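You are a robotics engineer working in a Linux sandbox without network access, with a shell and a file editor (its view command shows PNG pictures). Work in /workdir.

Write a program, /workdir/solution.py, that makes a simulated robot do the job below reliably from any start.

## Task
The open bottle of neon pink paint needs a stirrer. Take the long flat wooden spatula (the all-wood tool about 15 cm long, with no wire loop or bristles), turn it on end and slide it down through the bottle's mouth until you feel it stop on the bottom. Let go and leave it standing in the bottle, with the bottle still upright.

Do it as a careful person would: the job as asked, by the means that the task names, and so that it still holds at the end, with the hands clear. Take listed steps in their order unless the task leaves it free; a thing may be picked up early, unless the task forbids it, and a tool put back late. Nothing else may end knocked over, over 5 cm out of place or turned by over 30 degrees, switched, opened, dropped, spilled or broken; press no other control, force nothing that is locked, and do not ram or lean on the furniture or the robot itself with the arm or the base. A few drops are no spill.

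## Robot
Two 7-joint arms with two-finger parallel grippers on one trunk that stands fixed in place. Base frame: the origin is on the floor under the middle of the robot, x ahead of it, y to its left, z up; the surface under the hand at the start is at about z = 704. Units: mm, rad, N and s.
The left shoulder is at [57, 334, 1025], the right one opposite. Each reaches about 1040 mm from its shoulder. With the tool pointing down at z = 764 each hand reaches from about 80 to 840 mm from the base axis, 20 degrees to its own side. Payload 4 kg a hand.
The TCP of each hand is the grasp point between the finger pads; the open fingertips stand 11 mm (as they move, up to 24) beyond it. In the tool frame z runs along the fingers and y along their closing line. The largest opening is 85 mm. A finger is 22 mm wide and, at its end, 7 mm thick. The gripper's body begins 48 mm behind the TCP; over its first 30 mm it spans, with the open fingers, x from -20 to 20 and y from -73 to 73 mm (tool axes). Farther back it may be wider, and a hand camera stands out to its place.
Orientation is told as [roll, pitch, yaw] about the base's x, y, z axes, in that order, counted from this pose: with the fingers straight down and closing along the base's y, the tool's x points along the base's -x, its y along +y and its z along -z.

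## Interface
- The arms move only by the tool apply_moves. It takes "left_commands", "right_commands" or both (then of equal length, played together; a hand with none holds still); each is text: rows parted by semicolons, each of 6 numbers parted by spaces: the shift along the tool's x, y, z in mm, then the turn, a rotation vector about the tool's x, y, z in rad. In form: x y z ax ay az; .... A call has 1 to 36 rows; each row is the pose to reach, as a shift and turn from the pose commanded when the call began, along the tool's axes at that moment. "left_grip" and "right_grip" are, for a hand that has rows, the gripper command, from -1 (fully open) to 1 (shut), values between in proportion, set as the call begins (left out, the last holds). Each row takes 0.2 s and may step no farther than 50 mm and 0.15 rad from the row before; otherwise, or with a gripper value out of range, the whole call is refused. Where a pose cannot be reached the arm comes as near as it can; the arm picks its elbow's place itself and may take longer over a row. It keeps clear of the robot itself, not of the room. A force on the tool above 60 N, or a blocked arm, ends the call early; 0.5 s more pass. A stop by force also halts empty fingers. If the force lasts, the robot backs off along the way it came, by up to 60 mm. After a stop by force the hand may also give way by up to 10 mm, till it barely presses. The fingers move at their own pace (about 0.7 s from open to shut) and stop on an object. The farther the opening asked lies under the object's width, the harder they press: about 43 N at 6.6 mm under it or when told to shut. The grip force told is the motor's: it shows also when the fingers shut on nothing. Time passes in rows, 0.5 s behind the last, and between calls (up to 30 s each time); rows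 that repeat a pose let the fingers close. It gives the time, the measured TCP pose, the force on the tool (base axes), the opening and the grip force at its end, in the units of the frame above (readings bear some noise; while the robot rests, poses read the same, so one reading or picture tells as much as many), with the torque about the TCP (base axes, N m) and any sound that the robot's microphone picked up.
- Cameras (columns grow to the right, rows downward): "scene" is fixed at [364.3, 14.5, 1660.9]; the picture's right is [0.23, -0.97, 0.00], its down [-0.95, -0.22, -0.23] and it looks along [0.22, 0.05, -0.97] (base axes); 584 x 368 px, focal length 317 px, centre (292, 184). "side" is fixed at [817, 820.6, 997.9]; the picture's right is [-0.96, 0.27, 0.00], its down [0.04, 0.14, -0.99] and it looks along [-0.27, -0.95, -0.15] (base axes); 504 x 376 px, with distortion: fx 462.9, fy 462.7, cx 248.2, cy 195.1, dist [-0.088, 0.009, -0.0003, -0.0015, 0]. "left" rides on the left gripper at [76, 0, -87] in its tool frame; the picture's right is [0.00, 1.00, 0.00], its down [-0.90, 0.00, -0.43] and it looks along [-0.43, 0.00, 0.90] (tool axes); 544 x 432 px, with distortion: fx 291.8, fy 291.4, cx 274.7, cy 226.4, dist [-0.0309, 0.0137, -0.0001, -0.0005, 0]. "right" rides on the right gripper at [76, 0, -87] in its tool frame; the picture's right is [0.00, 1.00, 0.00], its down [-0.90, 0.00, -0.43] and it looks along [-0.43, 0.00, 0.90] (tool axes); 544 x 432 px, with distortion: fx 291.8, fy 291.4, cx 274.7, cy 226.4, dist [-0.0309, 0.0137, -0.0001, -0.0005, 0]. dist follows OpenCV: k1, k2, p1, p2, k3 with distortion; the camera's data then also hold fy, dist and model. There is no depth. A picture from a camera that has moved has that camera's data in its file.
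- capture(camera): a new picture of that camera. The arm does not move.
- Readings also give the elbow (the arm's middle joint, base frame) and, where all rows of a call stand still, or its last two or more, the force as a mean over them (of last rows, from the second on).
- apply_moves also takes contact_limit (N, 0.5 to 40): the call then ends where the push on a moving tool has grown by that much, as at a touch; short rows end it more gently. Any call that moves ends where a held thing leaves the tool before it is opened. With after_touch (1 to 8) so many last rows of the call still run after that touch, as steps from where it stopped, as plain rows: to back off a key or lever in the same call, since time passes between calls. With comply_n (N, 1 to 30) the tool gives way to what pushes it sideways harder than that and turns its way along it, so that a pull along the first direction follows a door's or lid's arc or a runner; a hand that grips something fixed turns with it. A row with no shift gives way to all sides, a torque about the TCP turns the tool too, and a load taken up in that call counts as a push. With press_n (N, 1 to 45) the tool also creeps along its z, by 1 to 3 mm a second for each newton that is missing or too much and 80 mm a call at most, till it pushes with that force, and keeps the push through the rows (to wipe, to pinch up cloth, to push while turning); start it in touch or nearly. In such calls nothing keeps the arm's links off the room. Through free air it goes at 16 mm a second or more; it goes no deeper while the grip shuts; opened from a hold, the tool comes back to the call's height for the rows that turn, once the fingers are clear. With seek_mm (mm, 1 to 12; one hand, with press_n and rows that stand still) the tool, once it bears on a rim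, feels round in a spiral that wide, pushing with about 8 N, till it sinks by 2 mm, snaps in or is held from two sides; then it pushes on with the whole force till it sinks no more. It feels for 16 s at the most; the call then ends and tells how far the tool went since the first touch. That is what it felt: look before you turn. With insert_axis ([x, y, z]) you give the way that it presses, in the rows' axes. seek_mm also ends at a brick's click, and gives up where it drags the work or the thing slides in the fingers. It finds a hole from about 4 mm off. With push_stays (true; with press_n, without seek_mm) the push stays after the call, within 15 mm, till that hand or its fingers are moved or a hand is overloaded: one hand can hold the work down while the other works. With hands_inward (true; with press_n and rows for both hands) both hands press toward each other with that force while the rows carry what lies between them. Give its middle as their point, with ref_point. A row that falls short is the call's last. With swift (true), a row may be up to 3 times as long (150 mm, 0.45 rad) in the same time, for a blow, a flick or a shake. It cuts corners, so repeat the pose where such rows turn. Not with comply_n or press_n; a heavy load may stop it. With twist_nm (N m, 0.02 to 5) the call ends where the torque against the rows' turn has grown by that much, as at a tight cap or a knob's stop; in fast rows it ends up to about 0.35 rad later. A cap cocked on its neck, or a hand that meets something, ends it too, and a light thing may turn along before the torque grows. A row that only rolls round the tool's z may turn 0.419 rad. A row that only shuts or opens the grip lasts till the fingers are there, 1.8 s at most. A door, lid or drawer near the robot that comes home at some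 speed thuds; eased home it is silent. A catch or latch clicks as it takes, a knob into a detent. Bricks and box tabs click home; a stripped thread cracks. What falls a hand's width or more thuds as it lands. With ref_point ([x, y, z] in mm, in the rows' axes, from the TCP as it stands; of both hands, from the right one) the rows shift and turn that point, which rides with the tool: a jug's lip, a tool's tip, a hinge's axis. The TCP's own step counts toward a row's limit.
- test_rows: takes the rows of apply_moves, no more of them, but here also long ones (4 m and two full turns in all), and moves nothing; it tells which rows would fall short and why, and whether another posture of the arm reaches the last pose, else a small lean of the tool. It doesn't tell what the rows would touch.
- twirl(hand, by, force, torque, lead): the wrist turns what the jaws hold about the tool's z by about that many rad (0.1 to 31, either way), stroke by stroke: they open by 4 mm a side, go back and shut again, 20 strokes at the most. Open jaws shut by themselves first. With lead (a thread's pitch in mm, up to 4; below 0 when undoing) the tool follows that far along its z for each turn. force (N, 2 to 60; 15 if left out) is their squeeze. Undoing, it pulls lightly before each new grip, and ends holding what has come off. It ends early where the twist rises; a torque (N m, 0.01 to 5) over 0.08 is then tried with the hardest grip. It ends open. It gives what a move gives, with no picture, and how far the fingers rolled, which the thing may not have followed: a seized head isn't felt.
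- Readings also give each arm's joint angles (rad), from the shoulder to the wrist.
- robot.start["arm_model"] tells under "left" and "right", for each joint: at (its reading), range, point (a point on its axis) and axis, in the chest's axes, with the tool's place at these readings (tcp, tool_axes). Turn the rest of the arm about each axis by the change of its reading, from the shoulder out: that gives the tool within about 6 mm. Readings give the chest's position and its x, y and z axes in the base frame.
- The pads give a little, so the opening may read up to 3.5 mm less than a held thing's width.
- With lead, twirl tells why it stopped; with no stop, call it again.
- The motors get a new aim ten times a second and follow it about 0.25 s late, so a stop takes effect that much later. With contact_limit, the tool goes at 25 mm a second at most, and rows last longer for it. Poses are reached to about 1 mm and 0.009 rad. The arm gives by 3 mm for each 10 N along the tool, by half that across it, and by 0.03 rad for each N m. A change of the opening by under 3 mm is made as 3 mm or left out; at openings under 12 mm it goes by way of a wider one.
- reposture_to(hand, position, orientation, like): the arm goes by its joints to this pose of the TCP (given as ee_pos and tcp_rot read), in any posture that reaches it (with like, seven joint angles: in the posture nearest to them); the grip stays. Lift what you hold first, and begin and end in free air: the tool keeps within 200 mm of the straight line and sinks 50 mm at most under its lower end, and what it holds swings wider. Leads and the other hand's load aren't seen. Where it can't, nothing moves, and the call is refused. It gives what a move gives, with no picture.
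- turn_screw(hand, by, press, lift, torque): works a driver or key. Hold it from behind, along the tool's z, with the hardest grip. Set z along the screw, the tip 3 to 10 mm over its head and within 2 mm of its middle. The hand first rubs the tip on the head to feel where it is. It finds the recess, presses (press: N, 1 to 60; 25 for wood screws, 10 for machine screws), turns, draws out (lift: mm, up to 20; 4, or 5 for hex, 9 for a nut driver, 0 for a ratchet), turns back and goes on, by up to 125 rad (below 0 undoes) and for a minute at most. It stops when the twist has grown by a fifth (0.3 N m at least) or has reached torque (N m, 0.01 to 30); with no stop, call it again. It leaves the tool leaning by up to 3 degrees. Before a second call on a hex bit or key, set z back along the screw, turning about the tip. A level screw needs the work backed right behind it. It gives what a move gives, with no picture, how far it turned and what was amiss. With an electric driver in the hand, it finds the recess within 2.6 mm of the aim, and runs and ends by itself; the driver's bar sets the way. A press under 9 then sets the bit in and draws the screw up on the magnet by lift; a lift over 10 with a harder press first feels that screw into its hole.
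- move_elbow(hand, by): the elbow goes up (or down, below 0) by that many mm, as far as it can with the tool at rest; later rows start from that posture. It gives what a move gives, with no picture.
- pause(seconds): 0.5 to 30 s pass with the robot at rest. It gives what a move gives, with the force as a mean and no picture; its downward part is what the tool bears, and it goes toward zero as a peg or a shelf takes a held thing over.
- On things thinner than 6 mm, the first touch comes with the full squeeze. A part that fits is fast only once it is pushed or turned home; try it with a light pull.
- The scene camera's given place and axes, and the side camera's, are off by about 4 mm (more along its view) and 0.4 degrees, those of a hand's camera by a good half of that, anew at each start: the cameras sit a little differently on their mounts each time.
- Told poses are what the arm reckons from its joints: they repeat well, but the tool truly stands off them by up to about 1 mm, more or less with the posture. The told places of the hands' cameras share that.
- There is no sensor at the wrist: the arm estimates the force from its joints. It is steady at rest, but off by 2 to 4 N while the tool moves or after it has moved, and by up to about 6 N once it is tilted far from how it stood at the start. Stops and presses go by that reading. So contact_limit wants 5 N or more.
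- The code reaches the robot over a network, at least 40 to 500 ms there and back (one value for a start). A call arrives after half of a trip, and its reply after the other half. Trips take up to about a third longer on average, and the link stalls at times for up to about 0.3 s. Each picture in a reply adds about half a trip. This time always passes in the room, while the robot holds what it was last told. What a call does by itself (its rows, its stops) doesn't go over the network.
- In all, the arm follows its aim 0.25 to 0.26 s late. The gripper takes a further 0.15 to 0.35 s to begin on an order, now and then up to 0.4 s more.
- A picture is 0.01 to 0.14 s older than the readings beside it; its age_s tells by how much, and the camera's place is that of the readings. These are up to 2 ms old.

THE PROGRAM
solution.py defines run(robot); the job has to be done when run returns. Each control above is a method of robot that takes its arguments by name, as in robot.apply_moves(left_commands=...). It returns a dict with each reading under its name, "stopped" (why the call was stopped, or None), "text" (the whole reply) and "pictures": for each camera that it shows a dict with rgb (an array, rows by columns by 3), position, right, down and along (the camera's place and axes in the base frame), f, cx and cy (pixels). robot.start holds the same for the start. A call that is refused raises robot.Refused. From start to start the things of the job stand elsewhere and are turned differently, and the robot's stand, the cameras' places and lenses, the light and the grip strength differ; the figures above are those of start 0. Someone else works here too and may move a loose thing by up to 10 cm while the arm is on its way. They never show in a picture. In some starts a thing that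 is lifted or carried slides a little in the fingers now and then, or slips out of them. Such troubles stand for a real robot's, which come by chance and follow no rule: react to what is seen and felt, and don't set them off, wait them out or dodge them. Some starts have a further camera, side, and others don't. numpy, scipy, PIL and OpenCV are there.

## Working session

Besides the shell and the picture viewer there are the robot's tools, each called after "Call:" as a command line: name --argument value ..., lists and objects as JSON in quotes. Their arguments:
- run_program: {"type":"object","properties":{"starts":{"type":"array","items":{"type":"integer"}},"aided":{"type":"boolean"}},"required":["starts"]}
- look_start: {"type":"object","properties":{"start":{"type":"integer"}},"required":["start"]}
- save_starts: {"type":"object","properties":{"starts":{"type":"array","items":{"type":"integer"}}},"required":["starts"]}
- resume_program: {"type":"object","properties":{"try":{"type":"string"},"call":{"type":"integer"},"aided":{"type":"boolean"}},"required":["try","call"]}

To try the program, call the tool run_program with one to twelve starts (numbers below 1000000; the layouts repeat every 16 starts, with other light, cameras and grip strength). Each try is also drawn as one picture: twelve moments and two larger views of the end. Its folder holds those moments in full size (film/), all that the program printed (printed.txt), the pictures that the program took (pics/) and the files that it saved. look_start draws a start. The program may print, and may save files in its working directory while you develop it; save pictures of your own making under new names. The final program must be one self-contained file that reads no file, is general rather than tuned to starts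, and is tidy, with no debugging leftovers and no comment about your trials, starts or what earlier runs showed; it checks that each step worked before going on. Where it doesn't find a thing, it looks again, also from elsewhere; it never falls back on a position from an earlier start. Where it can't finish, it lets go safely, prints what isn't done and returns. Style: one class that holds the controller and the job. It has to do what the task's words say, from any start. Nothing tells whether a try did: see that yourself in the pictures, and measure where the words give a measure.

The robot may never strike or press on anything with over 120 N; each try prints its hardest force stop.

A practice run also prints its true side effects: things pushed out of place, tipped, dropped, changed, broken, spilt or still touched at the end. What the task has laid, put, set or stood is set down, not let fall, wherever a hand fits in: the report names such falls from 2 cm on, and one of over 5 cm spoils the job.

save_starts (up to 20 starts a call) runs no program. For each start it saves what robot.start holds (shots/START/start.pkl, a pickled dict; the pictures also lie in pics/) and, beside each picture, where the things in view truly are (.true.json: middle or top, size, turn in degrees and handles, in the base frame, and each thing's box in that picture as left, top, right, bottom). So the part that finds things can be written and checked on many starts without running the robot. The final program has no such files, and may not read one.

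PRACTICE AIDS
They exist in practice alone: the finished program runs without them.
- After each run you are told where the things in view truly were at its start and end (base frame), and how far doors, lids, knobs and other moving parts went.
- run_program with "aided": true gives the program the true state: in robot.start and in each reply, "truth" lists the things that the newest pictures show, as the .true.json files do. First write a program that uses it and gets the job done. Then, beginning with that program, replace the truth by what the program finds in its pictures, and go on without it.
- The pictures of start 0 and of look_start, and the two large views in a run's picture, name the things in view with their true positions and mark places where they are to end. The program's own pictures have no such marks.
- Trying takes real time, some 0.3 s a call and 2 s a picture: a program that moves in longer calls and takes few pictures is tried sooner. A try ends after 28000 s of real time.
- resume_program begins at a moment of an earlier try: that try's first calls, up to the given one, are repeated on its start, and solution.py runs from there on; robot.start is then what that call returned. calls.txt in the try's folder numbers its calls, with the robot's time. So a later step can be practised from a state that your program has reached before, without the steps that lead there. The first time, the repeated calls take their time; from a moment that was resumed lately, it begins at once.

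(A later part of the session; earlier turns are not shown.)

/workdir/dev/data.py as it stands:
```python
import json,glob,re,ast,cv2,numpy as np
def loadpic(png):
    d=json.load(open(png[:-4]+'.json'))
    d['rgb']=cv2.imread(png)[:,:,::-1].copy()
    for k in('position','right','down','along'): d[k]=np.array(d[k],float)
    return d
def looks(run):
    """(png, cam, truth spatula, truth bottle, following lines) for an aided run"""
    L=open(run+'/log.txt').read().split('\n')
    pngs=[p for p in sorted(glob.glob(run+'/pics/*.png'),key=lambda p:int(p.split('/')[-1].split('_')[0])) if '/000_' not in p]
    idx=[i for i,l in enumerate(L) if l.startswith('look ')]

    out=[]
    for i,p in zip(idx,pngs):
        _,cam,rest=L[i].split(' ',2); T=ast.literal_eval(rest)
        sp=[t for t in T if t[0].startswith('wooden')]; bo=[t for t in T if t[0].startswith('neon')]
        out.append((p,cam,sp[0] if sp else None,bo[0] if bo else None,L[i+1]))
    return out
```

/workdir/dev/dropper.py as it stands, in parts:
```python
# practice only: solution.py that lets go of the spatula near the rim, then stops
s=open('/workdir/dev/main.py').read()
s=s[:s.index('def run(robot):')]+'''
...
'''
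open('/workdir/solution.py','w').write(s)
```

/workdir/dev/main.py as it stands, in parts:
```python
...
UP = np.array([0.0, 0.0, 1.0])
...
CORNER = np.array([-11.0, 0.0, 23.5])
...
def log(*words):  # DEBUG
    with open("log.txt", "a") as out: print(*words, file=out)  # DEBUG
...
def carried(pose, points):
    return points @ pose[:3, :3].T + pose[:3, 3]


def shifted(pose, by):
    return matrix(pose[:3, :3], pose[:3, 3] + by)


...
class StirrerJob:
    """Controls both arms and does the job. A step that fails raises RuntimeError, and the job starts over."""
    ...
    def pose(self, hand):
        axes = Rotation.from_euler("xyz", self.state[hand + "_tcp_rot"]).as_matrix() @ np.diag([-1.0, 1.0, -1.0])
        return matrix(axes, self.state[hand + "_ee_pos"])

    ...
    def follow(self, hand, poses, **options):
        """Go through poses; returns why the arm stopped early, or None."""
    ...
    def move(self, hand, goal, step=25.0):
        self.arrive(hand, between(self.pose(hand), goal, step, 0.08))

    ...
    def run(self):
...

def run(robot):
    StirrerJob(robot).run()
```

```bash
cd /workdir && cp dev/sol_v5.py solution.py && python dev/t12.py l 'runs/017*' 'runs/018*'; cp dev/main.py solution.py; python dev/show.py runs/017_start22 runs/017_start24 | cut -c1-2500
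```

```text
017_start22 020_right z783 t0 cam 41 147: F0.39/0.32 E0.24/0.24 F0.26/0.28 F0.39/0.32 E0.24/0.24 F0.26/0.28 F0.39/0.32 E0.24/0.24 F0.26/0.28 NONE
017_start22 025_right z783 t0 cam 114 221: F0.46/0.43 E0.34/0.32 al-46.2 la-3.6 dir-1 edgeFalse
017_start24 045_left z707 t0 cam -20 148: F0.61/0.61 E0.42/0.44 al0.3 la0.0 dir-1 edgeFalse
017_start28 052_right z707 t0 cam -177 204: F0.89/0.84 E0.52/0.53 al-6.7 la-1.4 dir1 edgeFalse
017_start29 019_right z783 t0 cam -1 146: F0.40/0.42 E0.22/0.22 F0.40/0.42 E0.22/0.22 F0.40/0.42 E0.22/0.22 NONE
017_start42 012_left z783 t0 cam 126 213: F0.65/0.58 E0.42/0.43 al4.6 la-1.0 dir1 edgeFalse
018_start35 021_left z783 t0 cam -37 147: F0.33/0.40 F0.33/0.40 F0.33/0.40 NONE
105 low al 0.4 1.7 4.4 high -0.1 2.0
== runs/017_start22
S:S936,87,783/32/0 | hover ('right', True, 12.0) [50. 0.] | R:S936,87,783/32/0 | -> centre [934.5 91.6 785. ] 0.57 | hover ('right', False, 45.0) [50. 0.] | R:S936,87,783/32/0 | -> centre [935.2 92.3 785. ] 0.58 | R:S872,125,783/51/0 | R:S872,125,783/51/0 | R:S872,125,783/51/0 | R:S872,125,783/51/0 | -> centre [898.3 163.2 785. ] 0.46 | hover ('right', True, 12.0) [50. 0.] | R:S872,125,783/51/0 | -> centre [870. 129.4 785. ] 0.59 | hover ('right', False, 45.0) [50. 0.] | R:S872,125,783/51/0 | -> centre [870.3 130.3 785. ] 0.56 | R:S872,125,783/51/0 | -> centre [871.1 130.1 785. ] 0.61 | t59.7 STOP z779.4 touch | R:S870,126,812/49/0 | hold48.3 | held 0.671 [-0.3 2. ] [-4.5 0.1] | lay ([510., 28., 709.]), ([-0., -1., -0.]), on_edge=False) | S:S510,19,763/89/8 | t77.0 STOP z705.4 touch | hover ('left', True, 12.0) [50. 0.] | L:S510,19,707/90/0 | -> centre [508.5 19.8 709. ] 0.9 | L:S510,19,707/90/0 | -> centre [508.4 16.8 709. ] 0.92 | t105.6 STOP z703.6 touch | t110.5 STOP z734.7  stopped in row 4 (left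 hand): the held thing left the tool; the commanded pose is now the measured one | TROUBLE the spatula is not in the fingers | S:S509,21,707/86/0 | hover ('right', True, 12.0) [50. 0.] | R:S509,21,707/86/0 | -> centre [504.1 23.6 709. ] 0.91 | hover ('left', True, 12.0) [50. 0.] | L:S509,21,707/86/0 | -> centre [506.9 20.7 709. ] 0.88 | L:S509,21,707/86/0 | -> centre [506.6 19.7 709. ] 0.91 | t151.8 STOP z703.6 touch | L:S508,21,737/87/0 | hold14.0 | held 0.874 [ 1.6 -0.9] [1.4 0.1] | t161.2 STOP z1024.6  stopped in row 13 (left hand): the held thing left the tool; the commanded pose is now the measured one | TROUBLE the spatula is not in the fingers | S:S459,-5,707/107/0 | hover ('right', True, 12.0) [50. 0.] | R:S459,-5,707/107/0 | -> centre [454.7 -3.3 709. ] 0.92 | hover ('left', True, 12.0) [40. 0.] | L:S459,-5,707/107/0 | -> centre [457.7 -5.8 709. ] 0.91 | L:S459,-5,707/107/0 | -> centre [458.1 -7.1 709. ] 0.93 | t201.8 STOP z703.6 touch | L:S459,-5,737/107/0 | hold13.7 | held 0.87 [ 1.7 -0.6] [1. 0.4] | t213.1 STOP z1033.  stopped in row 24 (left hand): the held thing left the tool; the commanded pose is now the measured one | TROUBLE the spatula is not in the fingers | S:S647,82,707/179/180 | hover ('left', True, 12.0) [50. 0.] | L:S647,82,707/179/180 | -> centre [646.2 81.1 709. ] 0.89 | L:S647,82,707/179/180 | -> centre [647.9 81.1 709. ] 0.92 | t240.4 STOP z703.5 touch | L:S647,82,737/-180/180 | hold13.2 | held 0.846 [ 0. -1.7] [1.4 0.3] | test:l j
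== runs/017_start24
S:S744,88,783/-48/0 | hover ('left', False, 45.0) [50. 0.] | L:S744,88,783/-48/0 | -> centre [746.5 90.3 785. ] 0.67 | hover ('left', False, 45.0) [50. 0.] | L:S744,88,783/-48/0 | -> centre [746.3 90.8 785. ] 0.64 | L:S744,88,783/-48/0 | -> centre [747.2 89.5 785. ] 0.71 | t33.5 STOP z779.6 touch | L:S746,89,813/-49/0 | hold45.6 | held 0.707 [-1. 0.8] [-2.5 -0.4] | lay ([515., 79., 709.]), ([ 0.6, 0.8, -0. ]), on_edge=False) | S:S515,80,767/-131/0 | t48.8 STOP z704.5 touch | hover ('left', True, 12.0) [50. 0.] | L:S514,80,707/-131/0 | -> centre [514. 78.7 709. ] 0.91 | L:S469,25,707/-131/0 | -> centre [468.1 23.9 709. ] 0.61 | L:S469,25,707/-131/0 | -> centre [469.5 25.2 709. ] 0.92 | hover ('left', True, 12.0) [50. 0.] | L:S469,25,707/-131/0 | -> centre [468.3 23.2 709. ] 0.9 | L:S469,25,707/-131/0 | -> centre [469.3 24.6 709. ] 0.95 | t82.1 STOP z703.1 touch | L:S468,25,737/-132/0 | hold12.4 | held 0.874 [0.2 1. ] [-2. -0.1] | L:S545,-98,929/-154/90 | hold12.2 | held 0.802 [0.7 0.7] [-1.3 -0.3] | L:S533,-141,916/-142/89 | hold12.4 | held 0.797 [1. 0.6] [-1.6 -0.7] | L:S533,-142,838/-110/89 | hold12.5 | inside 0.015 | mouth 0.331 | t108.0 STOP z845.8 touch | t109.7 STOP z845.8 touch | tip [ 535.8 -142.8 708.5] | L:S535,-141,783/-107/88 | hold12.1 | L:S528,-139,782/-176/89 | mouth 0.273
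```

Call:
resume_program --try "022_start60" --call 23 --aided true

```text
start 60: the program ran to its end; ended at 302 s after 141 calls; force stops 0; side effects: none; picture: runs/025_start60/film.png
truly, at the start (base frame, mm): wooden modelling spatula middle [810.0, 113.0, 783.0], turned -31.0 degrees; pink paint top [356.0, -15.0, 708.0], turned 104.0 degrees; neon pink paint cap middle [450.0, -230.0, 715.0], turned -90.0 degrees; blue paint tube middle [690.0, -306.0, 813.0], turned -98.0 degrees; dry clay scrap middle [760.0, 374.0, 773.0], turned -155.0 degrees; dry clay scrap middle [760.0, 391.0, 777.0], turned 135.0 degrees; dry clay scrap middle [775.0, 355.0, 772.0], turned -115.0 degrees; dry clay scrap middle [762.0, 386.0, 762.0], turned 163.0 degrees; dry clay scrap middle [768.0, 365.0, 762.0], turned -148.0 degrees; dry clay scrap middle [766.0, 399.0, 769.0], turned 132.0 degrees; white tissue ball middle [695.0, -242.0, 770.0], turned -90.0 degrees; dry clay scrap middle [789.0, 352.0, 778.0], turned -14.0 degrees; neon yellow paint cap middle [722.0, -367.0, 854.0], turned -90.0 degrees; dry clay scrap middle [782.0, 402.0, 777.0], turned 108.0 degrees; dry clay scrap middle [786.0, 383.0, 774.0], turned -61.0 degrees; flat wooden stick middle [801.0, 379.0, 788.0], turned 22.0 degrees
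truly, at the end (base frame, mm): wooden modelling spatula middle [364.0, -14.0, 782.0], turned 25.0 degrees; pink paint top [357.0, -17.0, 708.0], turned 103.0 degrees; crimson paint cap middle [690.0, -443.0, 894.0], turned -90.0 degrees; neon pink paint cap middle [450.0, -230.0, 715.0], turned -90.0 degrees; crimson paint bottle middle [690.0, -443.0, 821.0], turned -90.0 degrees; neon yellow paint cap middle [722.0, -367.0, 854.0], turned -90.0 degrees; fixative spray button middle [762.0, -444.0, 902.0], slid to -0.0 (shut 0.0, open 3.0); blue paint tube middle [690.0, -306.0, 813.0], turned -98.0 degrees; brown jar lid middle [634.0, -643.0, 772.0], turned -90.0 degrees; neon yellow paint bottle middle [722.0, -367.0, 800.0], turned -90.0 degrees; blue tube's cap middle [690.0, -306.0, 752.0], turned -98.0 degrees; fixative spray middle [762.0, -444.0, 814.0], turned -98.0 degrees; brown slip jar middle [634.0, -643.0, 740.0], turned -90.0 degrees
truly, parts that move: fixative spray button slides from 0 (shut) to 3 (open) mm: -0 at the start, -0 to -0 on the way, -0 at the end; turntable plate turns from 0 (shut) to 360 (open) degrees: 0.4 at the start, -2.4 to 0.4 on the way, -1 at the end
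Trouble: the spatula is not in the fingers
Trouble: the spatula is not in the fingers
Trouble: the spatula is not in the fingers
Trouble: the spatula is not in the fingers
Trouble: the spatula is not in the fingers
The spatula stands in the bottle.
```

Call:
resume_program --try "022_start51" --call 27 --aided true

```text
start 51: the program ran to its end; ended at 134 s after 31 calls; force stops 0; side effects: none; picture: runs/026_start51/film.png
truly, at the start (base frame, mm): wooden modelling spatula middle [819.0, 263.0, 783.0], turned 42.0 degrees; pink paint top [478.0, 46.0, 708.0], turned 9.0 degrees; white tissue ball middle [645.0, -192.0, 770.0], turned -90.0 degrees; lime pencil middle [715.0, -110.0, 803.0], turned 0.0 degrees; blue paint tube middle [640.0, -256.0, 813.0], turned -98.0 degrees; neon pink paint bottle middle [478.0, 46.0, 766.0], turned 9.0 degrees; black pastel box middle [698.0, -163.0, 770.0], turned -78.0 degrees; glue cap middle [748.0, -168.0, 825.0], turned -90.0 degrees; dark purple paint cap middle [735.0, -230.0, 845.0], turned -90.0 degrees; neon pink paint cap middle [400.0, -180.0, 715.0], turned -90.0 degrees; blue tube's cap middle [640.0, -256.0, 752.0], turned -98.0 degrees; neon yellow paint cap middle [672.0, -317.0, 854.0], turned -90.0 degrees; small glue bottle middle [748.0, -168.0, 782.0], turned -90.0 degrees; dark purple paint bottle middle [735.0, -230.0, 794.0], turned -90.0 degrees; neon yellow paint bottle middle [672.0, -317.0, 800.0], turned -90.0 degrees; round yellow sponge middle [740.0, -28.0, 728.0]
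truly, at the end (base frame, mm): wooden modelling spatula middle [476.0, 38.0, 783.0], turned -103.0 degrees; pink paint top [478.0, 46.0, 708.0], turned 9.0 degrees; crimson paint cap middle [640.0, -393.0, 894.0], turned -90.0 degrees; crimson paint bottle middle [640.0, -393.0, 821.0], turned -90.0 degrees; neon yellow paint cap middle [672.0, -317.0, 854.0], turned -90.0 degrees; fixative spray button middle [712.0, -394.0, 902.0], slid to -0.0 (shut 0.0, open 3.0); brown jar lid middle [584.0, -593.0, 772.0], turned -90.0 degrees; blue paint tube middle [640.0, -256.0, 813.0], turned -98.0 degrees; brown slip jar middle [584.0, -593.0, 740.0], turned -90.0 degrees; neon yellow paint bottle middle [672.0, -317.0, 800.0], turned -90.0 degrees; fixative spray middle [712.0, -394.0, 814.0], turned -98.0 degrees; neon pink paint cap middle [400.0, -180.0, 715.0], turned -90.0 degrees; dry clay scrap middle [710.0, 441.0, 777.0], turned 135.0 degrees; dry clay scrap middle [710.0, 424.0, 773.0], turned -155.0 degrees; blue tube's cap middle [640.0, -256.0, 752.0], turned -98.0 degrees; dry clay scrap middle [725.0, 405.0, 772.0], turned -115.0 degrees
truly, parts that move: fixative spray button slides from 0 (shut) to 3 (open) mm: -0 at the start, -0 to -0 on the way, -0 at the end; turntable plate turns from 0 (shut) to 360 (open) degrees: -0 at the start, -0.6 to -0 on the way, -0.6 at the end
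The spatula stands in the bottle.
```

Call:
resume_program --try "022_start61" --call 27 --aided true

```text
start 61: the program ran to its end; ended at 165 s after 65 calls; force stops 0; side effects: none; picture: runs/027_start61/film.png
truly, at the start (base frame, mm): wooden modelling spatula middle [818.0, 130.0, 783.0], turned 73.0 degrees; pink paint top [407.0, 32.0, 708.0], turned 66.0 degrees; dry clay scrap middle [810.0, 341.0, 777.0], turned 135.0 degrees; dry clay scrap middle [816.0, 349.0, 769.0], turned 132.0 degrees; dry clay scrap middle [810.0, 323.0, 773.0], turned -155.0 degrees; dry clay scrap middle [813.0, 336.0, 762.0], turned 163.0 degrees; dry clay scrap middle [833.0, 351.0, 777.0], turned 108.0 degrees; dry clay scrap middle [827.0, 353.0, 762.0], turned 109.0 degrees; dry clay scrap middle [839.0, 359.0, 768.0], turned 86.0 degrees; dry clay scrap middle [818.0, 315.0, 762.0], turned -148.0 degrees; dry clay scrap middle [836.0, 333.0, 774.0], turned -61.0 degrees; dry clay scrap middle [850.0, 358.0, 776.0], turned 31.0 degrees; dry clay scrap middle [825.0, 305.0, 772.0], turned -115.0 degrees; flat wooden stick middle [851.0, 329.0, 788.0], turned 22.0 degrees; dry clay scrap middle [850.0, 353.0, 762.0], turned 57.0 degrees; clay scrap tub middle [838.0, 330.0, 766.0], turned -90.0 degrees
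truly, at the end (base frame, mm): wooden modelling spatula middle [410.0, 39.0, 782.0], turned 59.0 degrees; pink paint top [407.0, 32.0, 708.0], turned 66.0 degrees; neon pink paint cap middle [500.0, -280.0, 715.0], turned -90.0 degrees; crimson paint cap middle [740.0, -493.0, 894.0], turned -90.0 degrees; crimson paint bottle middle [740.0, -493.0, 821.0], turned -90.0 degrees; neon yellow paint cap middle [772.0, -417.0, 854.0], turned -90.0 degrees; blue paint tube middle [740.0, -356.0, 813.0], turned -98.0 degrees
truly, parts that move: turntable plate turns from 0 (shut) to 360 (open) degrees: -0 at the start, -0.2 to 0.3 on the way, -0.1 at the end
The spatula is no longer where it was.
The spatula stands in the bottle.
```

Call:
resume_program --try "022_start50" --call 27 --aided true

```text
start 50: the program ran to its end; ended at 150 s after 50 calls; force stops 0; side effects: none; picture: runs/028_start50/film.png
truly, at the start (base frame, mm): wooden modelling spatula middle [757.0, 109.0, 783.0], turned 171.0 degrees; pink paint top [482.0, -114.0, 708.0], turned 99.0 degrees; neon pink paint bottle middle [482.0, -114.0, 766.0], turned 99.0 degrees; dry clay scrap middle [710.0, 323.0, 773.0], turned -155.0 degrees; dry clay scrap middle [710.0, 341.0, 777.0], turned 135.0 degrees; dry clay scrap middle [725.0, 305.0, 772.0], turned -115.0 degrees; dry clay scrap middle [739.0, 302.0, 778.0], turned -14.0 degrees; dry clay scrap middle [718.0, 315.0, 762.0], turned -148.0 degrees; dry clay scrap middle [716.0, 349.0, 769.0], turned 132.0 degrees; dry clay scrap middle [713.0, 336.0, 762.0], turned 163.0 degrees; flat wooden stick middle [751.0, 329.0, 788.0], turned 22.0 degrees; dry clay scrap middle [733.0, 351.0, 777.0], turned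 108.0 degrees; dry clay scrap middle [736.0, 333.0, 774.0], turned -61.0 degrees; dry clay scrap middle [752.0, 303.0, 771.0], turned -58.0 degrees; dry clay scrap middle [727.0, 353.0, 762.0], turned 109.0 degrees; lime pencil middle [715.0, -210.0, 803.0], turned 0.0 degrees
truly, at the end (base frame, mm): wooden modelling spatula middle [475.0, -112.0, 782.0], turned 163.0 degrees; pink paint top [482.0, -114.0, 708.0], turned 99.0 degrees; crimson paint cap middle [640.0, -493.0, 894.0], turned -90.0 degrees; neon yellow paint cap middle [672.0, -417.0, 854.0], turned -90.0 degrees; crimson paint bottle middle [640.0, -493.0, 821.0], turned -90.0 degrees; neon pink paint cap middle [400.0, -280.0, 715.0], turned -90.0 degrees; blue paint tube middle [640.0, -356.0, 813.0], turned -98.0 degrees; fixative spray button middle [712.0, -494.0, 902.0], slid to -0.0 (shut 0.0, open 3.0); neon yellow paint bottle middle [672.0, -417.0, 800.0], turned -90.0 degrees; blue tube's cap middle [640.0, -356.0, 752.0], turned -98.0 degrees; white tissue ball middle [645.0, -292.0, 770.0], turned -90.0 degrees; fixative spray middle [712.0, -494.0, 814.0], turned -98.0 degrees; dark purple paint cap middle [735.0, -330.0, 845.0], turned -90.0 degrees; brown jar lid middle [584.0, -693.0, 772.0], turned -90.0 degrees; dry clay scrap middle [710.0, 341.0, 777.0], turned 135.0 degrees; neon pink paint bottle middle [482.0, -114.0, 766.0], turned 99.0 degrees
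truly, parts that move: turntable plate turns from 0 (shut) to 360 (open) degrees: -0 at the start, -0.2 to -0 on the way, -0.1 at the end; fixative spray button slides from 0 (shut) to 3 (open) mm: -0 at the start, -0 to -0 on the way, -0 at the end
Trouble: the right arm did not get where it was sent (out of reach)
The spatula stands in the bottle.
```

```bash
cd /workdir && python dev/show.py runs/025_start60 runs/028_start50; grep -n -B6 "TROUBLE" runs/028_start50/log.txt | cut -c1-260
```

```text
== runs/025_start60
S:S660,91,716/-17/170 | route right 25 z 1024.0 1024.0 | hover ('right', False, 45.0) [50. 0.] | R:S660,91,716/-17/170 | -> centre [660.7 89.8 720.8] 0.92 | R:S660,91,716/-17/170 | -> centre [662.6 89.1 720.8] 0.9 | t62.3 STOP z703.6 touch | weak grip 13.2 23.5 | R:S659,90,730/-16/175 | hold48.0 | held 0.75 [ 5.9 -0.8] [ 0.7 -0.7] | lay ([505., 78., 709.]), ([-0., -1., -0.]), on_edge=False) | route right 26 z 788.0 878.0 loaded | t70.1 STOP z840.6  stopped in row 4 (right hand): the held thing left the tool; the commanded pose is now the measured one | TROUBLE the spatula is not in the fingers | route right 23 z 894.0 1024.0 | S:S648,94,716/12/7 | route left 18 z 1025.0 1025.0 | hover ('left', True, 12.0) [45. 0.] | L:S648,94,716/12/7 | -> centre [646.2 95.4 720.8] 0.9 | route left 2 z 806.0 806.0 | hover ('left', False, 45.0) [50. 0.] | L:S648,94,716/12/7 | -> centre [646.2 95.3 720.8] 0.88 | L:S648,94,716/12/7 | -> centre [646.4 94.7 720.8] 0.84 | t99.0 STOP z703.6 touch | L:S648,94,746/11/7 | hold43.3 | held 0.708 [-5.2 0.8] [-1.3 0.3] | lay ([505., 78., 709.]), ([-0., 1., -0.]), on_edge=False) | route left 23 z 788.0 848.0 loaded | S:S504,85,754/-91/39 | t114.2 STOP z704.6 touch | route left 22 z 829.0 1024.0 | UNWIND left [0.721, 0.833, 1.99, 1.848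, 2.398, -1.679, -1.799] | route right 22 z 1025.0 1025.0 | hover ('right', True, 12.0) [50. 0.] | R:S505,80,707/-91/0 | -> centre [505.6 80.4 709. ] 0.91 | R:S505,80,707/-91/0 | -> centre [505.8 82.5 709. ] 0.93 | t138.9 STOP z703.6 touch | t143.5 STOP z734.4  stopped in row 4 (right hand): the held thing left the tool; the commanded pose is now the measured one | TROUBLE the spatula is not in the fingers | UNWIND left [0.721, 0.831, 1.99, 1.848, 2.398, -1.677, -1.799] | route right 23 z 788.0 1024.0 | S:S510,76,707/-89/0 | route right 22 z 1025.0 1025.0 | hover ('right', True, 12.0) [45. 0.] | R:S510,76,707/-89/0 | -> centre [509.9 78.2 709. ] 0.92 | R:S510,76,707/-89/0 | -> centre [509.7 79.2 709. ] 0.93 | t181.5 STOP z703.4 touch | R:S509,76,737/-89/0 | hold14.8 | held 0.87 [ 1. -0.2] [-0.4 0.2] | route right 30 z 790.0 1031.0 loaded | t187.8 STOP z791.4  stopped in row 5 (right hand): the held thing left the tool; the commanded pose is now the measured one | TROUBLE the spatula is not in the fingers | route right 20 z 845.0 1024.0 | S:S511,76,707/-88/0 | route right 22 z 1024.0 1024.0 | hover ('right', True, 12.0) [45. 0.] | R:S511,76,707/-88/0 | -> centre [511.1 77.7 709. ] 0.91 | R:S511,76,707/-88/0 | -> centre [511.5 78. 709. ] 0.91 | t209.9 STOP z703.6 touch | t214.1 STOP z734.6  stopped in row 4 (right hand): the held thing left the tool; the commanded pose is now the measured one | TROUBLE the spatula is not in the fingers | route right 23 z 789.0 1024.0 | S:S513,73,707/-81/0 | route right 22 z 1024.0 1024.0 | hover ('right', True, 12.0) [35. 0.] | R:S513,73,707/-81/0 | -> centre [512.6 74.5 709. ] 0.94 | R:S513,73,707/-81/0 | -> centre [512.4 75.2 709. ] 0.93 | t236.6 STOP z703.3 touch | t241.0 STOP z734.6  stopped in row 4 (right hand): the held thing left the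 tool; the commanded pose is now the measured one | TROUBLE the spatula is not in the fingers | route right 24 z 790.0 1024.0 | S:S514,70,707/-75/0 | route right 23 z 1024.0 1024.0 | hover ('right', True, 12.0) [35. 0.] | R:S514,70,707/-75/0 | -> centre [513.4 71.4 709. ] 0.93 | R:S514,70,707/-75/0 | -> centre [513.4 72.7 709. ] 0.93 | t264.9 STOP z703.5 touch | R:S513,70,737/-75/0 | hold15.1 | held 0.872 [1.4 0.3] [-0.1 -0.8] | route right 32 z 790.0 1026.0 loaded | R:S382,-47,931/53/90 | hold14.8 | held 0.796 [2.3 0. ] [-0.4 -0.5] | R:S356,-14,918/108/89 | hold14.1 | held 0.796 [2.1 0.3] [-0.5 -0.2] | R:S355,-13,841/107/89 | hold14.6 | inside 0.015 | mouth 0.241 | t291.3 STOP z843.3 touch | t292.8 STOP z843.3 touch | tip [354.1 -12.8 705.6] | R:S355,-14,783/88/89 | hold14.6 | R:S364,-14,782/25/91 | mouth 0.289 | route right 15 z 915.0 1024.0
== runs/028_start50
S:S462,-37,707/173/0 | route right 19 z 1024.0 1024.0 | hover ('right', False, 45.0) [50. 0.] | R:S462,-37,707/173/0 | -> centre [462.5 -37.1 709. ] 0.92 | route right 2 z 798.0 798.0 | hover ('right', True, 12.0) [50. 0.] | R:S462,-37,707/173/0 | -> centre [462. -36.9 709. ] 0.93 | TROUBLE the right arm did not get where it was sent (out of reach) | route right 20 z 810.0 1024.0 | UNWIND right [1.627, -0.471, 1.52, 1.859, 0.482, 1.335, -0.236] | S:S462,-37,707/173/0 | route left 21 z 1024.0 1024.0 | hover ('left', False, 45.0) [50. 0.] | L:S462,-37,707/173/0 | -> centre [460.3 -40. 709. ] 0.9 | route left 2 z 799.0 799.0 | hover ('left', True, 12.0) [50. 0.] | L:S462,-37,707/173/0 | -> centre [459.9 -40.2 709. ] 0.91 | L:S462,-37,707/173/0 | -> centre [460.8 -40.1 709. ] 0.95 | t104.3 STOP z702.9 touch | L:S462,-38,737/173/0 | hold11.3 | held 0.875 [-0.4 -0.6] [ 1.1 -0.3] | test:l joint 7 at its end (1  | route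 left 25 z 788.0 1062.0 loaded | L:S488,-73,922/93/92 | hold6.0 | held 0.805 [1.7 0.5] [0. 5.9] | L:S481,-114,916/-159/90 | hold6.1 | held 0.793 [2. 0.3] [0.2 5.4] | L:S480,-118,838/-143/89 | hold6.2 | inside 0.015 | mouth 0.333 | t131.4 STOP z851.7 touch | t133.3 STOP z851.7 touch | tip [ 483.4 -117.6 708.4] | L:S482,-116,783/-125/89 | hold6.2 | L:S475,-112,782/163/90 | mouth 0.268 | route left 19 z 947.0 1024.0 | UNWIND left [-1.216, 0.96, -1.974, 1.803, 0.873, 1.754, -0.78]
27-stick 0.018 [403.  -28.5 709. ]
28-stick 0.015 [530.5 -41.1 709. ]
29-lying False [(0.868, array([455.6, -36. , 709.9]), 173.2), (0.93, array([461.3, -36.8, 710.4]), -7.1)]
30-lying True [(0.545, array([459.1, -38.9, 710.1]), 174.2), (0.508, array([459.2, -38.5, 713. ]), -7.1)]
31--> centre [462.  -36.9 709. ]  0.93
32-   t 69.5 right corner [344.1 -22.  756.4] F [-1.4, 2.1, -0.8] open 36.5 0.0 q [ 1.6  0.9  0.2  2.2  1.5  0.7 -3.1]  
33:TROUBLE the right arm did not get where it was sent (out of reach)
```

View /workdir/runs/025_start60/film.png

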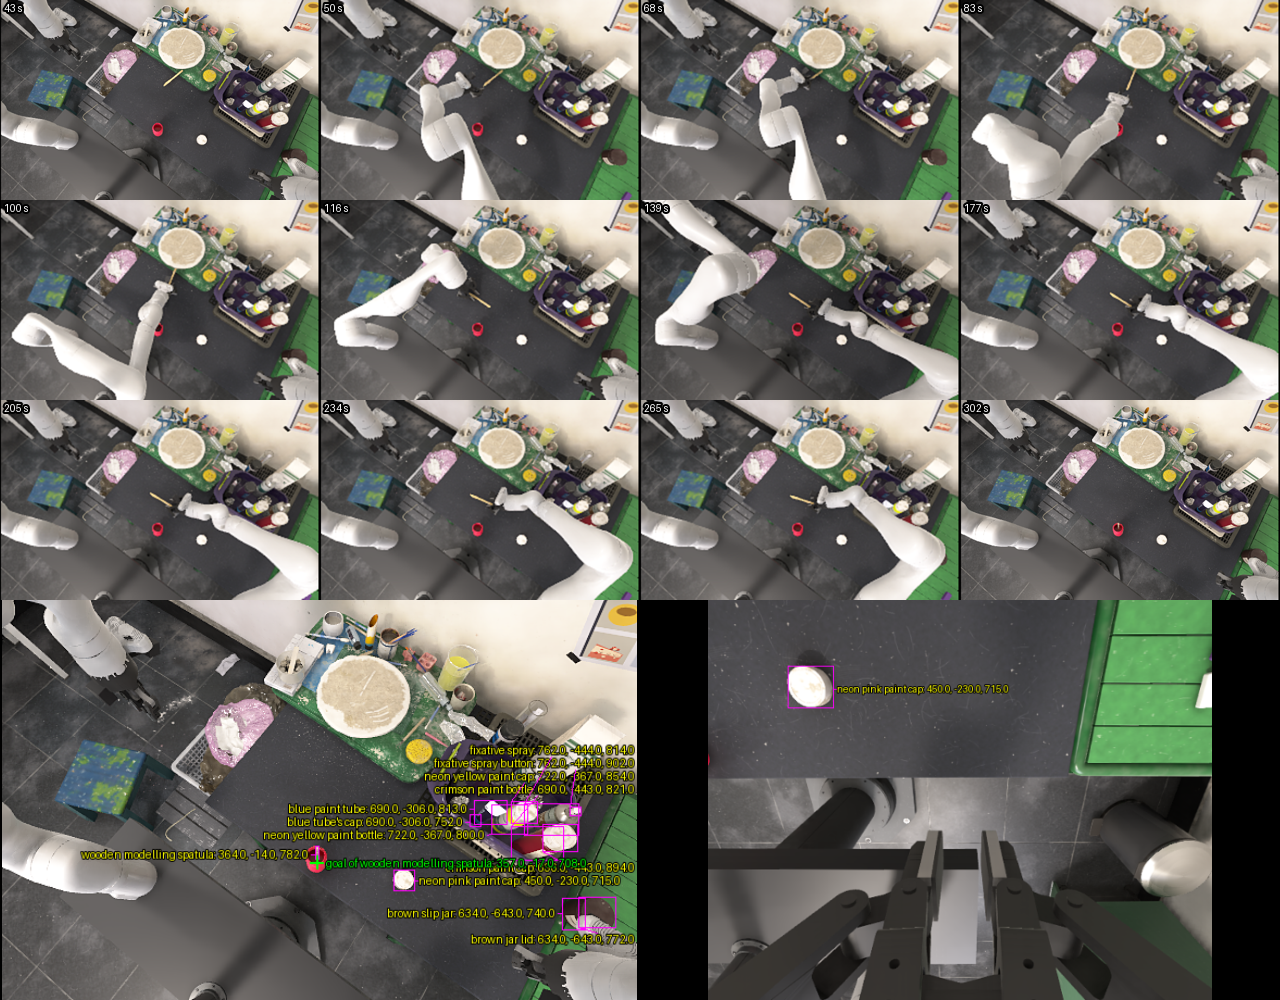

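```bash
cd /workdir && grep -B4 "held thing left" runs/025_start60/log.txt | grep "   t " | sed -e 's/ q \[[^]]*\]//' | cut -c1-170; echo; grep -h "held thing left" runs/0*/log.txt | sed -e 's/ q \[[^]]*\]//' | awk '{print}' | sed -e 's/ F \[.*\] open/ open/' -e 's/(.*//' | cut -c1-120; for r in runs/0*/; do n=$(grep -c "not in the fingers" $r/printed.txt); [ $n -gt 0 ] && echo -n "$(basename $r):$n "; done
```

```text
   t 70.1 right corner [634.1  97.  840.6] F [-2.0, -0.9, -2.1] open 0.0 17.6 stopped in row 4 (right hand): the held thing left the tool; the commanded pose is now the m
   t 135.7 right corner [505.2  19.1 711.2] F [-2.3, -0.8, -0.1] open 36.0 0.0  
   t 138.9 right corner [505.3  19.4 703.6] F [-2.0, 0.2, -0.2] open 36.0 0.4 stopped in row 13 (right hand): the force on the tool changed by as much as was asked; the c
   t 139.7 right corner [504.7  20.1 704.5] F [-1.9, 0.1, -1.6] open 36.0 0.1  
   t 141.9 right corner [504.8  20.  704.5] F [-1.9, 0.1, -1.6] open 12.0 23.7  
   t 143.5 right corner [505.5  19.6 734.4] F [-3.0, 0.2, -2.0] open 0.0 18.7 stopped in row 4 (right hand): the held thing left the tool; the commanded pose is now the m
   t 187.8 right corner [494.4   7.8 791.4] F [-1.1, -0.2, -2.3] open 0.0 19.1 stopped in row 5 (right hand): the held thing left the tool; the commanded pose is now the 
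   t 206.8 right corner [512.9  15.8 711.4] F [-2.8, 1.1, -0.7] open 36.0 0.1  
   t 209.9 right corner [513.8  14.9 703.6] F [-1.7, 0.1, -0.8] open 36.0 0.1 stopped in row 13 (right hand): the force on the tool changed by as much as was asked; the c
   t 210.7 right corner [513.7  14.9 704.4] F [-1.6, 0.6, -2.1] open 36.0 0.1  
   t 212.7 right corner [513.7  14.9 704.5] F [-1.5, 0.6, -2.0] open 12.0 23.4  
   t 214.1 right corner [514.   14.8 734.6] F [-2.9, 1.3, -2.3] open 0.0 19.1 stopped in row 4 (right hand): the held thing left the tool; the commanded pose is now the m
   t 233.5 right corner [521.3  12.9 711.3] F [-1.7, -0.5, -0.4] open 36.0 0.0  
   t 236.6 right corner [522.7  12.6 703.3] F [-1.7, -0.4, 0.5] open 36.0 0.0 stopped in row 12 (right hand): the force on the tool changed by as much as was asked; the c
   t 237.4 right corner [521.6  12.  704.5] F [-1.2, -0.1, -0.8] open 36.0 0.0  
   t 239.6 right corner [521.9  12.3 704.6] F [-1.0, 0.1, -1.0] open 12.0 24.0  
   t 241.0 right corner [521.8  12.1 734.6] F [-1.1, -0.5, -2.2] open 0.0 19.2 stopped in row 4 (right hand): the held thing left the tool; the commanded pose is now the 

   t 36.1 left corner [512.7 253.8 854.8] open 0.0 26.8 stopped in row 10 
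   t 35.4 left corner [675.7 188.  866.1] open 0.0 26.6 stopped in row 4 
   t 68.5 left corner [702.3 194.2 811.5] open 0.0 28.9 stopped in row 4 
   t 104.9 left corner [659.1 200.9 865.4] open 0.0 29.0 stopped in row 4 
   t 45.9 left corner [703.8 183.8 895. ] open 0.0 26.5 stopped in row 4 
   t 78.8 left corner [662.5 202.8 905.6] open 0.0 28.1 stopped in row 6 
   t 44.3 right corner [909.7  71.  816.4] open 0.0 26.2 stopped in row 1 
TROUBLE the right arm did not get where it was sent 
   t 77.3 right corner [888.9  66.4 904.9] open 0.0 25.6 stopped in row 5 
   t 130.3 right corner [602.3  73.8 829.9] open 0.0 24.8 stopped in row 4 
   t 165.0 right corner [597.5  78.1 895.1] open 0.0 25.8 stopped in row 6 
   t 197.7 left corner [535.4  89.3 910.6] open 0.0 25.1 stopped in row 7 
   t 110.7 left corner [501.4 140.3 910.2] open 0.0 25.9 stopped in row 7 
   t 107.3 left corner [663.3 265.9 709.5] open 0.0 24.4 stopped in row 3 
   t 268.3 right corner [ 463.   126.2 1013.5] open 0.0 29.1 stopped in row 10 
   t 110.5 left corner [508.   80.9 734.7] open 0.0 23.2 stopped in row 4 
   t 161.2 left corner [ 527.1   66.  1024.6] open 0.0 24.9 stopped in row 13 
   t 213.1 left corner [ 550.     5.1 1033. ] open 0.0 24.9 stopped in row 24 
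   t 68.3 left corner [479.2 262.6 823.3] open 0.0 35.3 stopped in row 5 
   t 98.7 left corner [427.8 190.7 797.6] open 0.0 34.4 stopped in row 4 
   t 128.0 left corner [427.4 169.8 799.2] open 0.0 34.6 stopped in row 4 
   t 78.1 right corner [482.6   1.3 799.6] open 0.0 17.5 stopped in row 4 
   t 81.8 left corner [533.5  68.3 816. ] open 0.0 23.7 stopped in row 6 
   t 122.2 left corner [491.6  73.3 734.1] open 0.0 23.4 stopped in row 4 
   t 126.5 right corner [534.6  63.  808.1] open 0.0 20.4 stopped in row 5 
   t 213.0 right corner [504.9  15.1 712.6] open 0.0 17.9 stopped in row 4 
   t 70.1 right corner [634.1  97.  840.6] open 0.0 17.6 stopped in row 4 
   t 143.5 right corner [505.5  19.6 734.4] open 0.0 18.7 stopped in row 4 
   t 187.8 right corner [494.4   7.8 791.4] open 0.0 19.1 stopped in row 5 
   t 214.1 right corner [514.   14.8 734.6] open 0.0 19.1 stopped in row 4 
   t 241.0 right corner [521.8  12.1 734.6] open 0.0 19.2 stopped in row 4 
008_start5:1 009_start5:3 010_start5:1 011_start5:2 011_start6:2 012_start12:3 012_start6:1 016_start5:1 017_start22:3 018_start35:3 018_start37:1 018_start38:2 019_start57:1 019_start7:1 020_start101:3 020_start104:2 021_start104:1 023_start108:1 024_start60:1 025_start60:5 
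```

```bash
cd /workdir && grep -n -E " (13[5-9]|14[0-4]|21[0-4]|23[6-9]|24[01])\.[0-9] s" runs/025_start60/calls.txt; cat > dev/lifttest.py <<'E'
src=open('/workdir/dev/main.py').read()
src=src[:src.index('def run(robot):')]+'''def run(robot):
    np.set_printoptions(precision=1, suppress=True, linewidth=200)
    job = StirrerJob.__new__(StirrerJob)
    job.robot, job.state, job.grasp, job.dead_ends = robot, robot.start, None, []
    hand = "right"
    def show():
        r = robot.capture(camera=hand)
        t = [t for t in r.get("truth", []) if "spatula" in t["name"]]
        print(r["time"], carried(job.pose(hand), CORNER), job.state[hand + "_opening"], job.state[hand + "_grasp_force"], t and (t[0]["centre"], t[0].get("tilt")))
    show()
    for dz in (4, 4, 6, 8, 8, 15):
        job.follow(hand, [shifted(job.pose(hand), dz * UP)])
        show()
    raise SystemError("practice only")
'''
open('/workdir/solution.py','w').write(src)
E
python dev/lifttest.py
```

```text
76:76 135.7 s apply_moves
77:77 138.9 s apply_moves
78:78 139.7 s apply_moves
79:79 141.9 s apply_moves
80:80 143.5 s apply_moves
112:112 210.7 s apply_moves
113:113 212.7 s apply_moves
114:114 214.1 s apply_moves
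126:126 236.6 s apply_moves
127:127 237.4 s apply_moves
128:128 239.6 s apply_moves
129:129 241.0 s apply_moves
```

Call:
resume_program --try "025_start60" --call 79 --aided true

```text
start 60: the program crashed; ended at 142 s after 1 calls; force stops 1, the hardest at 60 N; side effects: none; picture: runs/029_start60/film.png
truly, at the start (base frame, mm): wooden modelling spatula middle [810.0, 113.0, 783.0], turned -31.0 degrees; pink paint top [356.0, -15.0, 708.0], turned 104.0 degrees; neon pink paint cap middle [450.0, -230.0, 715.0], turned -90.0 degrees; blue paint tube middle [690.0, -306.0, 813.0], turned -98.0 degrees; dry clay scrap middle [760.0, 374.0, 773.0], turned -155.0 degrees; dry clay scrap middle [760.0, 391.0, 777.0], turned 135.0 degrees; dry clay scrap middle [775.0, 355.0, 772.0], turned -115.0 degrees; dry clay scrap middle [762.0, 386.0, 762.0], turned 163.0 degrees; dry clay scrap middle [768.0, 365.0, 762.0], turned -148.0 degrees; dry clay scrap middle [766.0, 399.0, 769.0], turned 132.0 degrees; white tissue ball middle [695.0, -242.0, 770.0], turned -90.0 degrees; dry clay scrap middle [789.0, 352.0, 778.0], turned -14.0 degrees; neon yellow paint cap middle [722.0, -367.0, 854.0], turned -90.0 degrees; dry clay scrap middle [782.0, 402.0, 777.0], turned 108.0 degrees; dry clay scrap middle [786.0, 383.0, 774.0], turned -61.0 degrees; flat wooden stick middle [801.0, 379.0, 788.0], turned 22.0 degrees
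truly, at the end (base frame, mm): wooden modelling spatula middle [511.0, 47.0, 707.0], turned 99.0 degrees; pink paint top [356.0, -15.0, 708.0], turned 104.0 degrees; neon pink paint bottle middle [356.0, -15.0, 766.0], turned 104.0 degrees; dry clay scrap middle [760.0, 374.0, 773.0], turned -155.0 degrees; dry clay scrap middle [768.0, 365.0, 762.0], turned -148.0 degrees; neon pink paint cap middle [450.0, -230.0, 715.0], turned -90.0 degrees; dry clay scrap middle [775.0, 355.0, 772.0], turned -115.0 degrees; dry clay scrap middle [762.0, 386.0, 762.0], turned 163.0 degrees; dry clay scrap middle [760.0, 391.0, 777.0], turned 135.0 degrees; dry clay scrap middle [766.0, 399.0, 769.0], turned 132.0 degrees; dry clay scrap middle [789.0, 352.0, 778.0], turned -14.0 degrees; turntable middle [828.0, 147.0, 743.0], turned -90.0 degrees; turntable plate middle [828.0, 147.0, 772.0], turned to -18.7 degrees (shut 0.0, open 360.0); clay scrap tub middle [788.0, 380.0, 766.0], turned -90.0 degrees; dry clay scrap middle [786.0, 383.0, 774.0], turned -61.0 degrees
truly, parts that move: fixative spray button slides from 0 (shut) to 3 (open) mm: -0 at the start, -0 to -0 on the way, -0 at the end; turntable plate turns from 0 (shut) to 360 (open) degrees: 0.4 at the start, -18.7 to 0.4 on the way, -18.7 at the end; mist bottle button slides from 0 (shut) to 6 (open) mm: -0 at the start, -0 to -0 on the way, -0 at the end
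Traceback (most recent call last):
  File "solution.py", line 960, in run
    show()
    ~~~~^^
  File "solution.py", line 959, in show
    print(r["time"], carried(job.pose(hand), CORNER), job.state[hand + "_opening"], job.state[hand + "_grasp_force"], t and (t[0]["centre"], t[0].get("tilt")))
          ~^^^^^^^^
KeyError: 'time'
```

```bash
cd /workdir && cp dev/main.py solution.py; ls runs | tail -1; ls runs/029_start60/pics | grep png | tr '\n' ' '
```

```text
029_start60
105_right.png 
```

```bash
cd /workdir && python - <<'E'
import glob,re
for f in sorted(glob.glob('runs/01[5-9]*/log.txt')+glob.glob('runs/02*/log.txt')):
    T=open(f).read()
    g=[(float(a),float(b)) for a,b in re.findall(r'open (\S+) (\S+) q',T) if 8<float(a)<15 and float(b)>8]
    if not g: continue
    import numpy as np
    print(f.split('/')[1], np.median([b for a,b in g]).round(0), T.count('TROUBLE the spatula is not in'), end=' | ')
E
cat > dev/lifttest.py <<'E'
src=open('/workdir/dev/main.py').read()
src=src[:src.index('def run(robot):')]+'''class Repeater(StirrerJob):
    def insert(self):
        self.count = getattr(self, "count", 0) + 1
        print("held by the handle", self.count, self.state[self.grasp.hand + "_opening"], self.state[self.grasp.hand + "_grasp_force"])
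        hand = self.grasp.hand
        self.move(hand, shifted(self.pose(hand), 60 * UP))
        self.used_berths = []
        if self.count >= 9:
            self.searches = 9
        return False


def run(robot):
    Repeater(robot).run()
    raise SystemError("practice only")
'''
open('/workdir/solution.py','w').write(src)
E
python dev/lifttest.py
```

```text
015_start26 44.0 0 | 016_start5 36.0 1 | 017_start20 34.0 0 | 017_start21 39.0 0 | 017_start22 31.0 3 | 017_start24 38.0 0 | 017_start25 28.0 0 | 017_start27 27.0 0 | 017_start28 44.0 0 | 017_start29 35.0 0 | 017_start30 22.0 0 | 017_start42 36.0 0 | 018_start32 42.0 0 | 018_start34 32.0 0 | 018_start35 43.0 3 | 018_start37 21.0 1 | 018_start38 29.0 2 | 018_start39 44.0 0 | 018_start40 37.0 0 | 018_start41 30.0 0 | 018_start43 21.0 0 | 018_start47 21.0 0 | 019_start57 27.0 1 | 019_start7 32.0 1 | 022_start48 30.0 0 | 022_start50 26.0 0 | 022_start51 37.0 0 | 022_start53 38.0 0 | 022_start55 23.0 0 | 022_start56 22.0 0 | 022_start59 21.0 0 | 022_start60 24.0 0 | 022_start61 37.0 0 | 022_start62 41.0 0 | 024_start60 24.0 1 | 025_start60 24.0 5 | 026_start51 38.0 0 | 027_start61 37.0 0 | 028_start50 26.0 0 | 
```

Call:
run_program --starts '[43,60]' --aided true

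```text
start 43: the program crashed; ended at 436 s after 257 calls; force stops 0; side effects: none; picture: runs/030_start43/film.png
truly, at the start (base frame, mm): wooden modelling spatula middle [798.0, 215.0, 783.0], turned -54.0 degrees; pink paint top [375.0, -73.0, 708.0], turned -66.0 degrees; blue paint tube middle [640.0, -306.0, 813.0], turned -98.0 degrees; dry clay scrap middle [710.0, 391.0, 777.0], turned 135.0 degrees; dry clay scrap middle [710.0, 373.0, 773.0], turned -155.0 degrees; white tissue ball middle [645.0, -242.0, 770.0], turned -90.0 degrees; dry clay scrap middle [725.0, 355.0, 772.0], turned -115.0 degrees; dry clay scrap middle [716.0, 399.0, 769.0], turned 132.0 degrees; dry clay scrap middle [713.0, 386.0, 762.0], turned 163.0 degrees; dry clay scrap middle [718.0, 365.0, 762.0], turned -148.0 degrees; neon yellow paint cap middle [672.0, -367.0, 854.0], turned -90.0 degrees; dry clay scrap middle [733.0, 401.0, 777.0], turned 108.0 degrees; dry clay scrap middle [739.0, 352.0, 778.0], turned -14.0 degrees; dry clay scrap middle [736.0, 383.0, 774.0], turned -61.0 degrees; dark purple paint cap middle [735.0, -280.0, 845.0], turned -90.0 degrees; flat wooden stick middle [751.0, 379.0, 788.0], turned 22.0 degrees
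truly, at the end (base frame, mm): wooden modelling spatula middle [455.0, 188.0, 707.0], turned 89.0 degrees; pink paint top [375.0, -73.0, 708.0], turned -66.0 degrees; crimson paint cap middle [640.0, -443.0, 894.0], turned -90.0 degrees; crimson paint bottle middle [640.0, -443.0, 821.0], turned -90.0 degrees; neon yellow paint cap middle [672.0, -367.0, 854.0], turned -90.0 degrees; fixative spray button middle [712.0, -444.0, 902.0], slid to -0.0 (shut 0.0, open 3.0); blue paint tube middle [640.0, -306.0, 813.0], turned -98.0 degrees; neon pink paint cap middle [400.0, -230.0, 715.0], turned -90.0 degrees; neon yellow paint bottle middle [672.0, -367.0, 800.0], turned -90.0 degrees; brown jar lid middle [584.0, -643.0, 772.0], turned -90.0 degrees; fixative spray middle [712.0, -444.0, 814.0], turned -98.0 degrees; blue tube's cap middle [640.0, -306.0, 752.0], turned -98.0 degrees; brown slip jar middle [584.0, -643.0, 740.0], turned -90.0 degrees; dry clay scrap middle [710.0, 391.0, 777.0], turned 135.0 degrees; white tissue ball middle [645.0, -242.0, 770.0], turned -90.0 degrees; dry clay scrap middle [710.0, 373.0, 773.0], turned -155.0 degrees
truly, parts that move: fixative spray button slides from 0 (shut) to 3 (open) mm: -0 at the start, -0 to -0 on the way, -0 at the end; palette lid turns from 0 (shut) to 178 (open) degrees: -0 at the start, -0 to -0 on the way, -0 at the end; turntable plate turns from 0 (shut) to 360 (open) degrees: -0 at the start, -0.4 to 0.1 on the way, -0.1 at the end
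Trouble: the spatula is not in the fingers
Trouble: the left arm did not get where it was sent (out of reach)
held by the handle 1 12.1 21.2
Trouble: the spatula is not in the fingers
held by the handle 2 12.1 20.9
held by the handle 3 12.1 20.5
held by the handle 4 12.1 21.1
Trouble: the spatula is not in the fingers
held by the handle 5 12.1 20.9
Trouble: the spatula is not in the fingers
held by the handle 6 12.1 20.8
held by the handle 7 12.1 20.8
Trouble: the spatula is not in the fingers
Trouble: the spatula is not in the fingers
held by the handle 8 12.1 20.8
Trouble: the spatula is not in the fingers
Trouble: the spatula is not in the fingers
held by the handle 9 12.1 20.8
Not done: the spatula does not stand in the bottle.
Traceback (most recent call last):
  File "solution.py", line 965, in run
    raise SystemError("practice only")
SystemError: practice only

start 60: the program crashed; ended at 440 s after 268 calls; force stops 0; side effects: none; picture: runs/030_start60/film.png
truly, at the start (base frame, mm): wooden modelling spatula middle [810.0, 113.0, 783.0], turned -31.0 degrees; pink paint top [356.0, -15.0, 708.0], turned 104.0 degrees; neon pink paint cap middle [450.0, -230.0, 715.0], turned -90.0 degrees; blue paint tube middle [690.0, -306.0, 813.0], turned -98.0 degrees; dry clay scrap middle [760.0, 374.0, 773.0], turned -155.0 degrees; dry clay scrap middle [760.0, 391.0, 777.0], turned 135.0 degrees; dry clay scrap middle [775.0, 355.0, 772.0], turned -115.0 degrees; dry clay scrap middle [762.0, 386.0, 762.0], turned 163.0 degrees; dry clay scrap middle [768.0, 365.0, 762.0], turned -148.0 degrees; dry clay scrap middle [766.0, 399.0, 769.0], turned 132.0 degrees; white tissue ball middle [695.0, -242.0, 770.0], turned -90.0 degrees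; dry clay scrap middle [789.0, 352.0, 778.0], turned -14.0 degrees; neon yellow paint cap middle [722.0, -367.0, 854.0], turned -90.0 degrees; dry clay scrap middle [782.0, 402.0, 777.0], turned 108.0 degrees; dry clay scrap middle [786.0, 383.0, 774.0], turned -61.0 degrees; flat wooden stick middle [801.0, 379.0, 788.0], turned 22.0 degrees
truly, at the end (base frame, mm): wooden modelling spatula middle [506.0, 22.0, 707.0], turned 90.0 degrees; pink paint top [356.0, -15.0, 708.0], turned 104.0 degrees; crimson paint cap middle [690.0, -443.0, 894.0], turned -90.0 degrees; neon pink paint cap middle [450.0, -230.0, 715.0], turned -90.0 degrees; crimson paint bottle middle [690.0, -443.0, 821.0], turned -90.0 degrees; neon yellow paint cap middle [722.0, -367.0, 854.0], turned -90.0 degrees; fixative spray button middle [762.0, -444.0, 902.0], slid to -0.0 (shut 0.0, open 3.0); blue paint tube middle [690.0, -306.0, 813.0], turned -98.0 degrees; brown jar lid middle [634.0, -643.0, 772.0], turned -90.0 degrees; neon yellow paint bottle middle [722.0, -367.0, 800.0], turned -90.0 degrees; blue tube's cap middle [690.0, -306.0, 752.0], turned -98.0 degrees; fixative spray middle [762.0, -444.0, 814.0], turned -98.0 degrees; brown slip jar middle [634.0, -643.0, 740.0], turned -90.0 degrees
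truly, parts that move: fixative spray button slides from 0 (shut) to 3 (open) mm: -0 at the start, -0 to -0 on the way, -0 at the end; turntable plate turns from 0 (shut) to 360 (open) degrees: -0 at the start, -0 to 2.1 on the way, 2.1 at the end; palette lid turns from 0 (shut) to 178 (open) degrees: -0 at the start, -0 to -0 on the way, -0 at the end
Trouble: the spatula is not in the fingers
held by the handle 1 12.0 24.0
Trouble: the spatula is not in the fingers
held by the handle 2 12.0 23.4
held by the handle 3 12.0 23.8
Trouble: the spatula is not in the fingers
Trouble: the spatula is not in the fingers
held by the handle 4 12.0 24.2
Trouble: the spatula is not in the fingers
held by the handle 5 12.0 24.3
held by the handle 6 12.0 23.3
Trouble: the spatula is not in the fingers
held by the handle 7 12.0 23.9
held by the handle 8 12.0 23.4
held by the handle 9 12.0 23.3
Not done: the spatula does not stand in the bottle.
Traceback (most recent call last):
  File "solution.py", line 965, in run
    raise SystemError("practice only")
SystemError: practice only
```

```bash
cd /workdir && cp dev/main.py solution.py; ls runs | tail -2
```

```text
030_start43
030_start60
```

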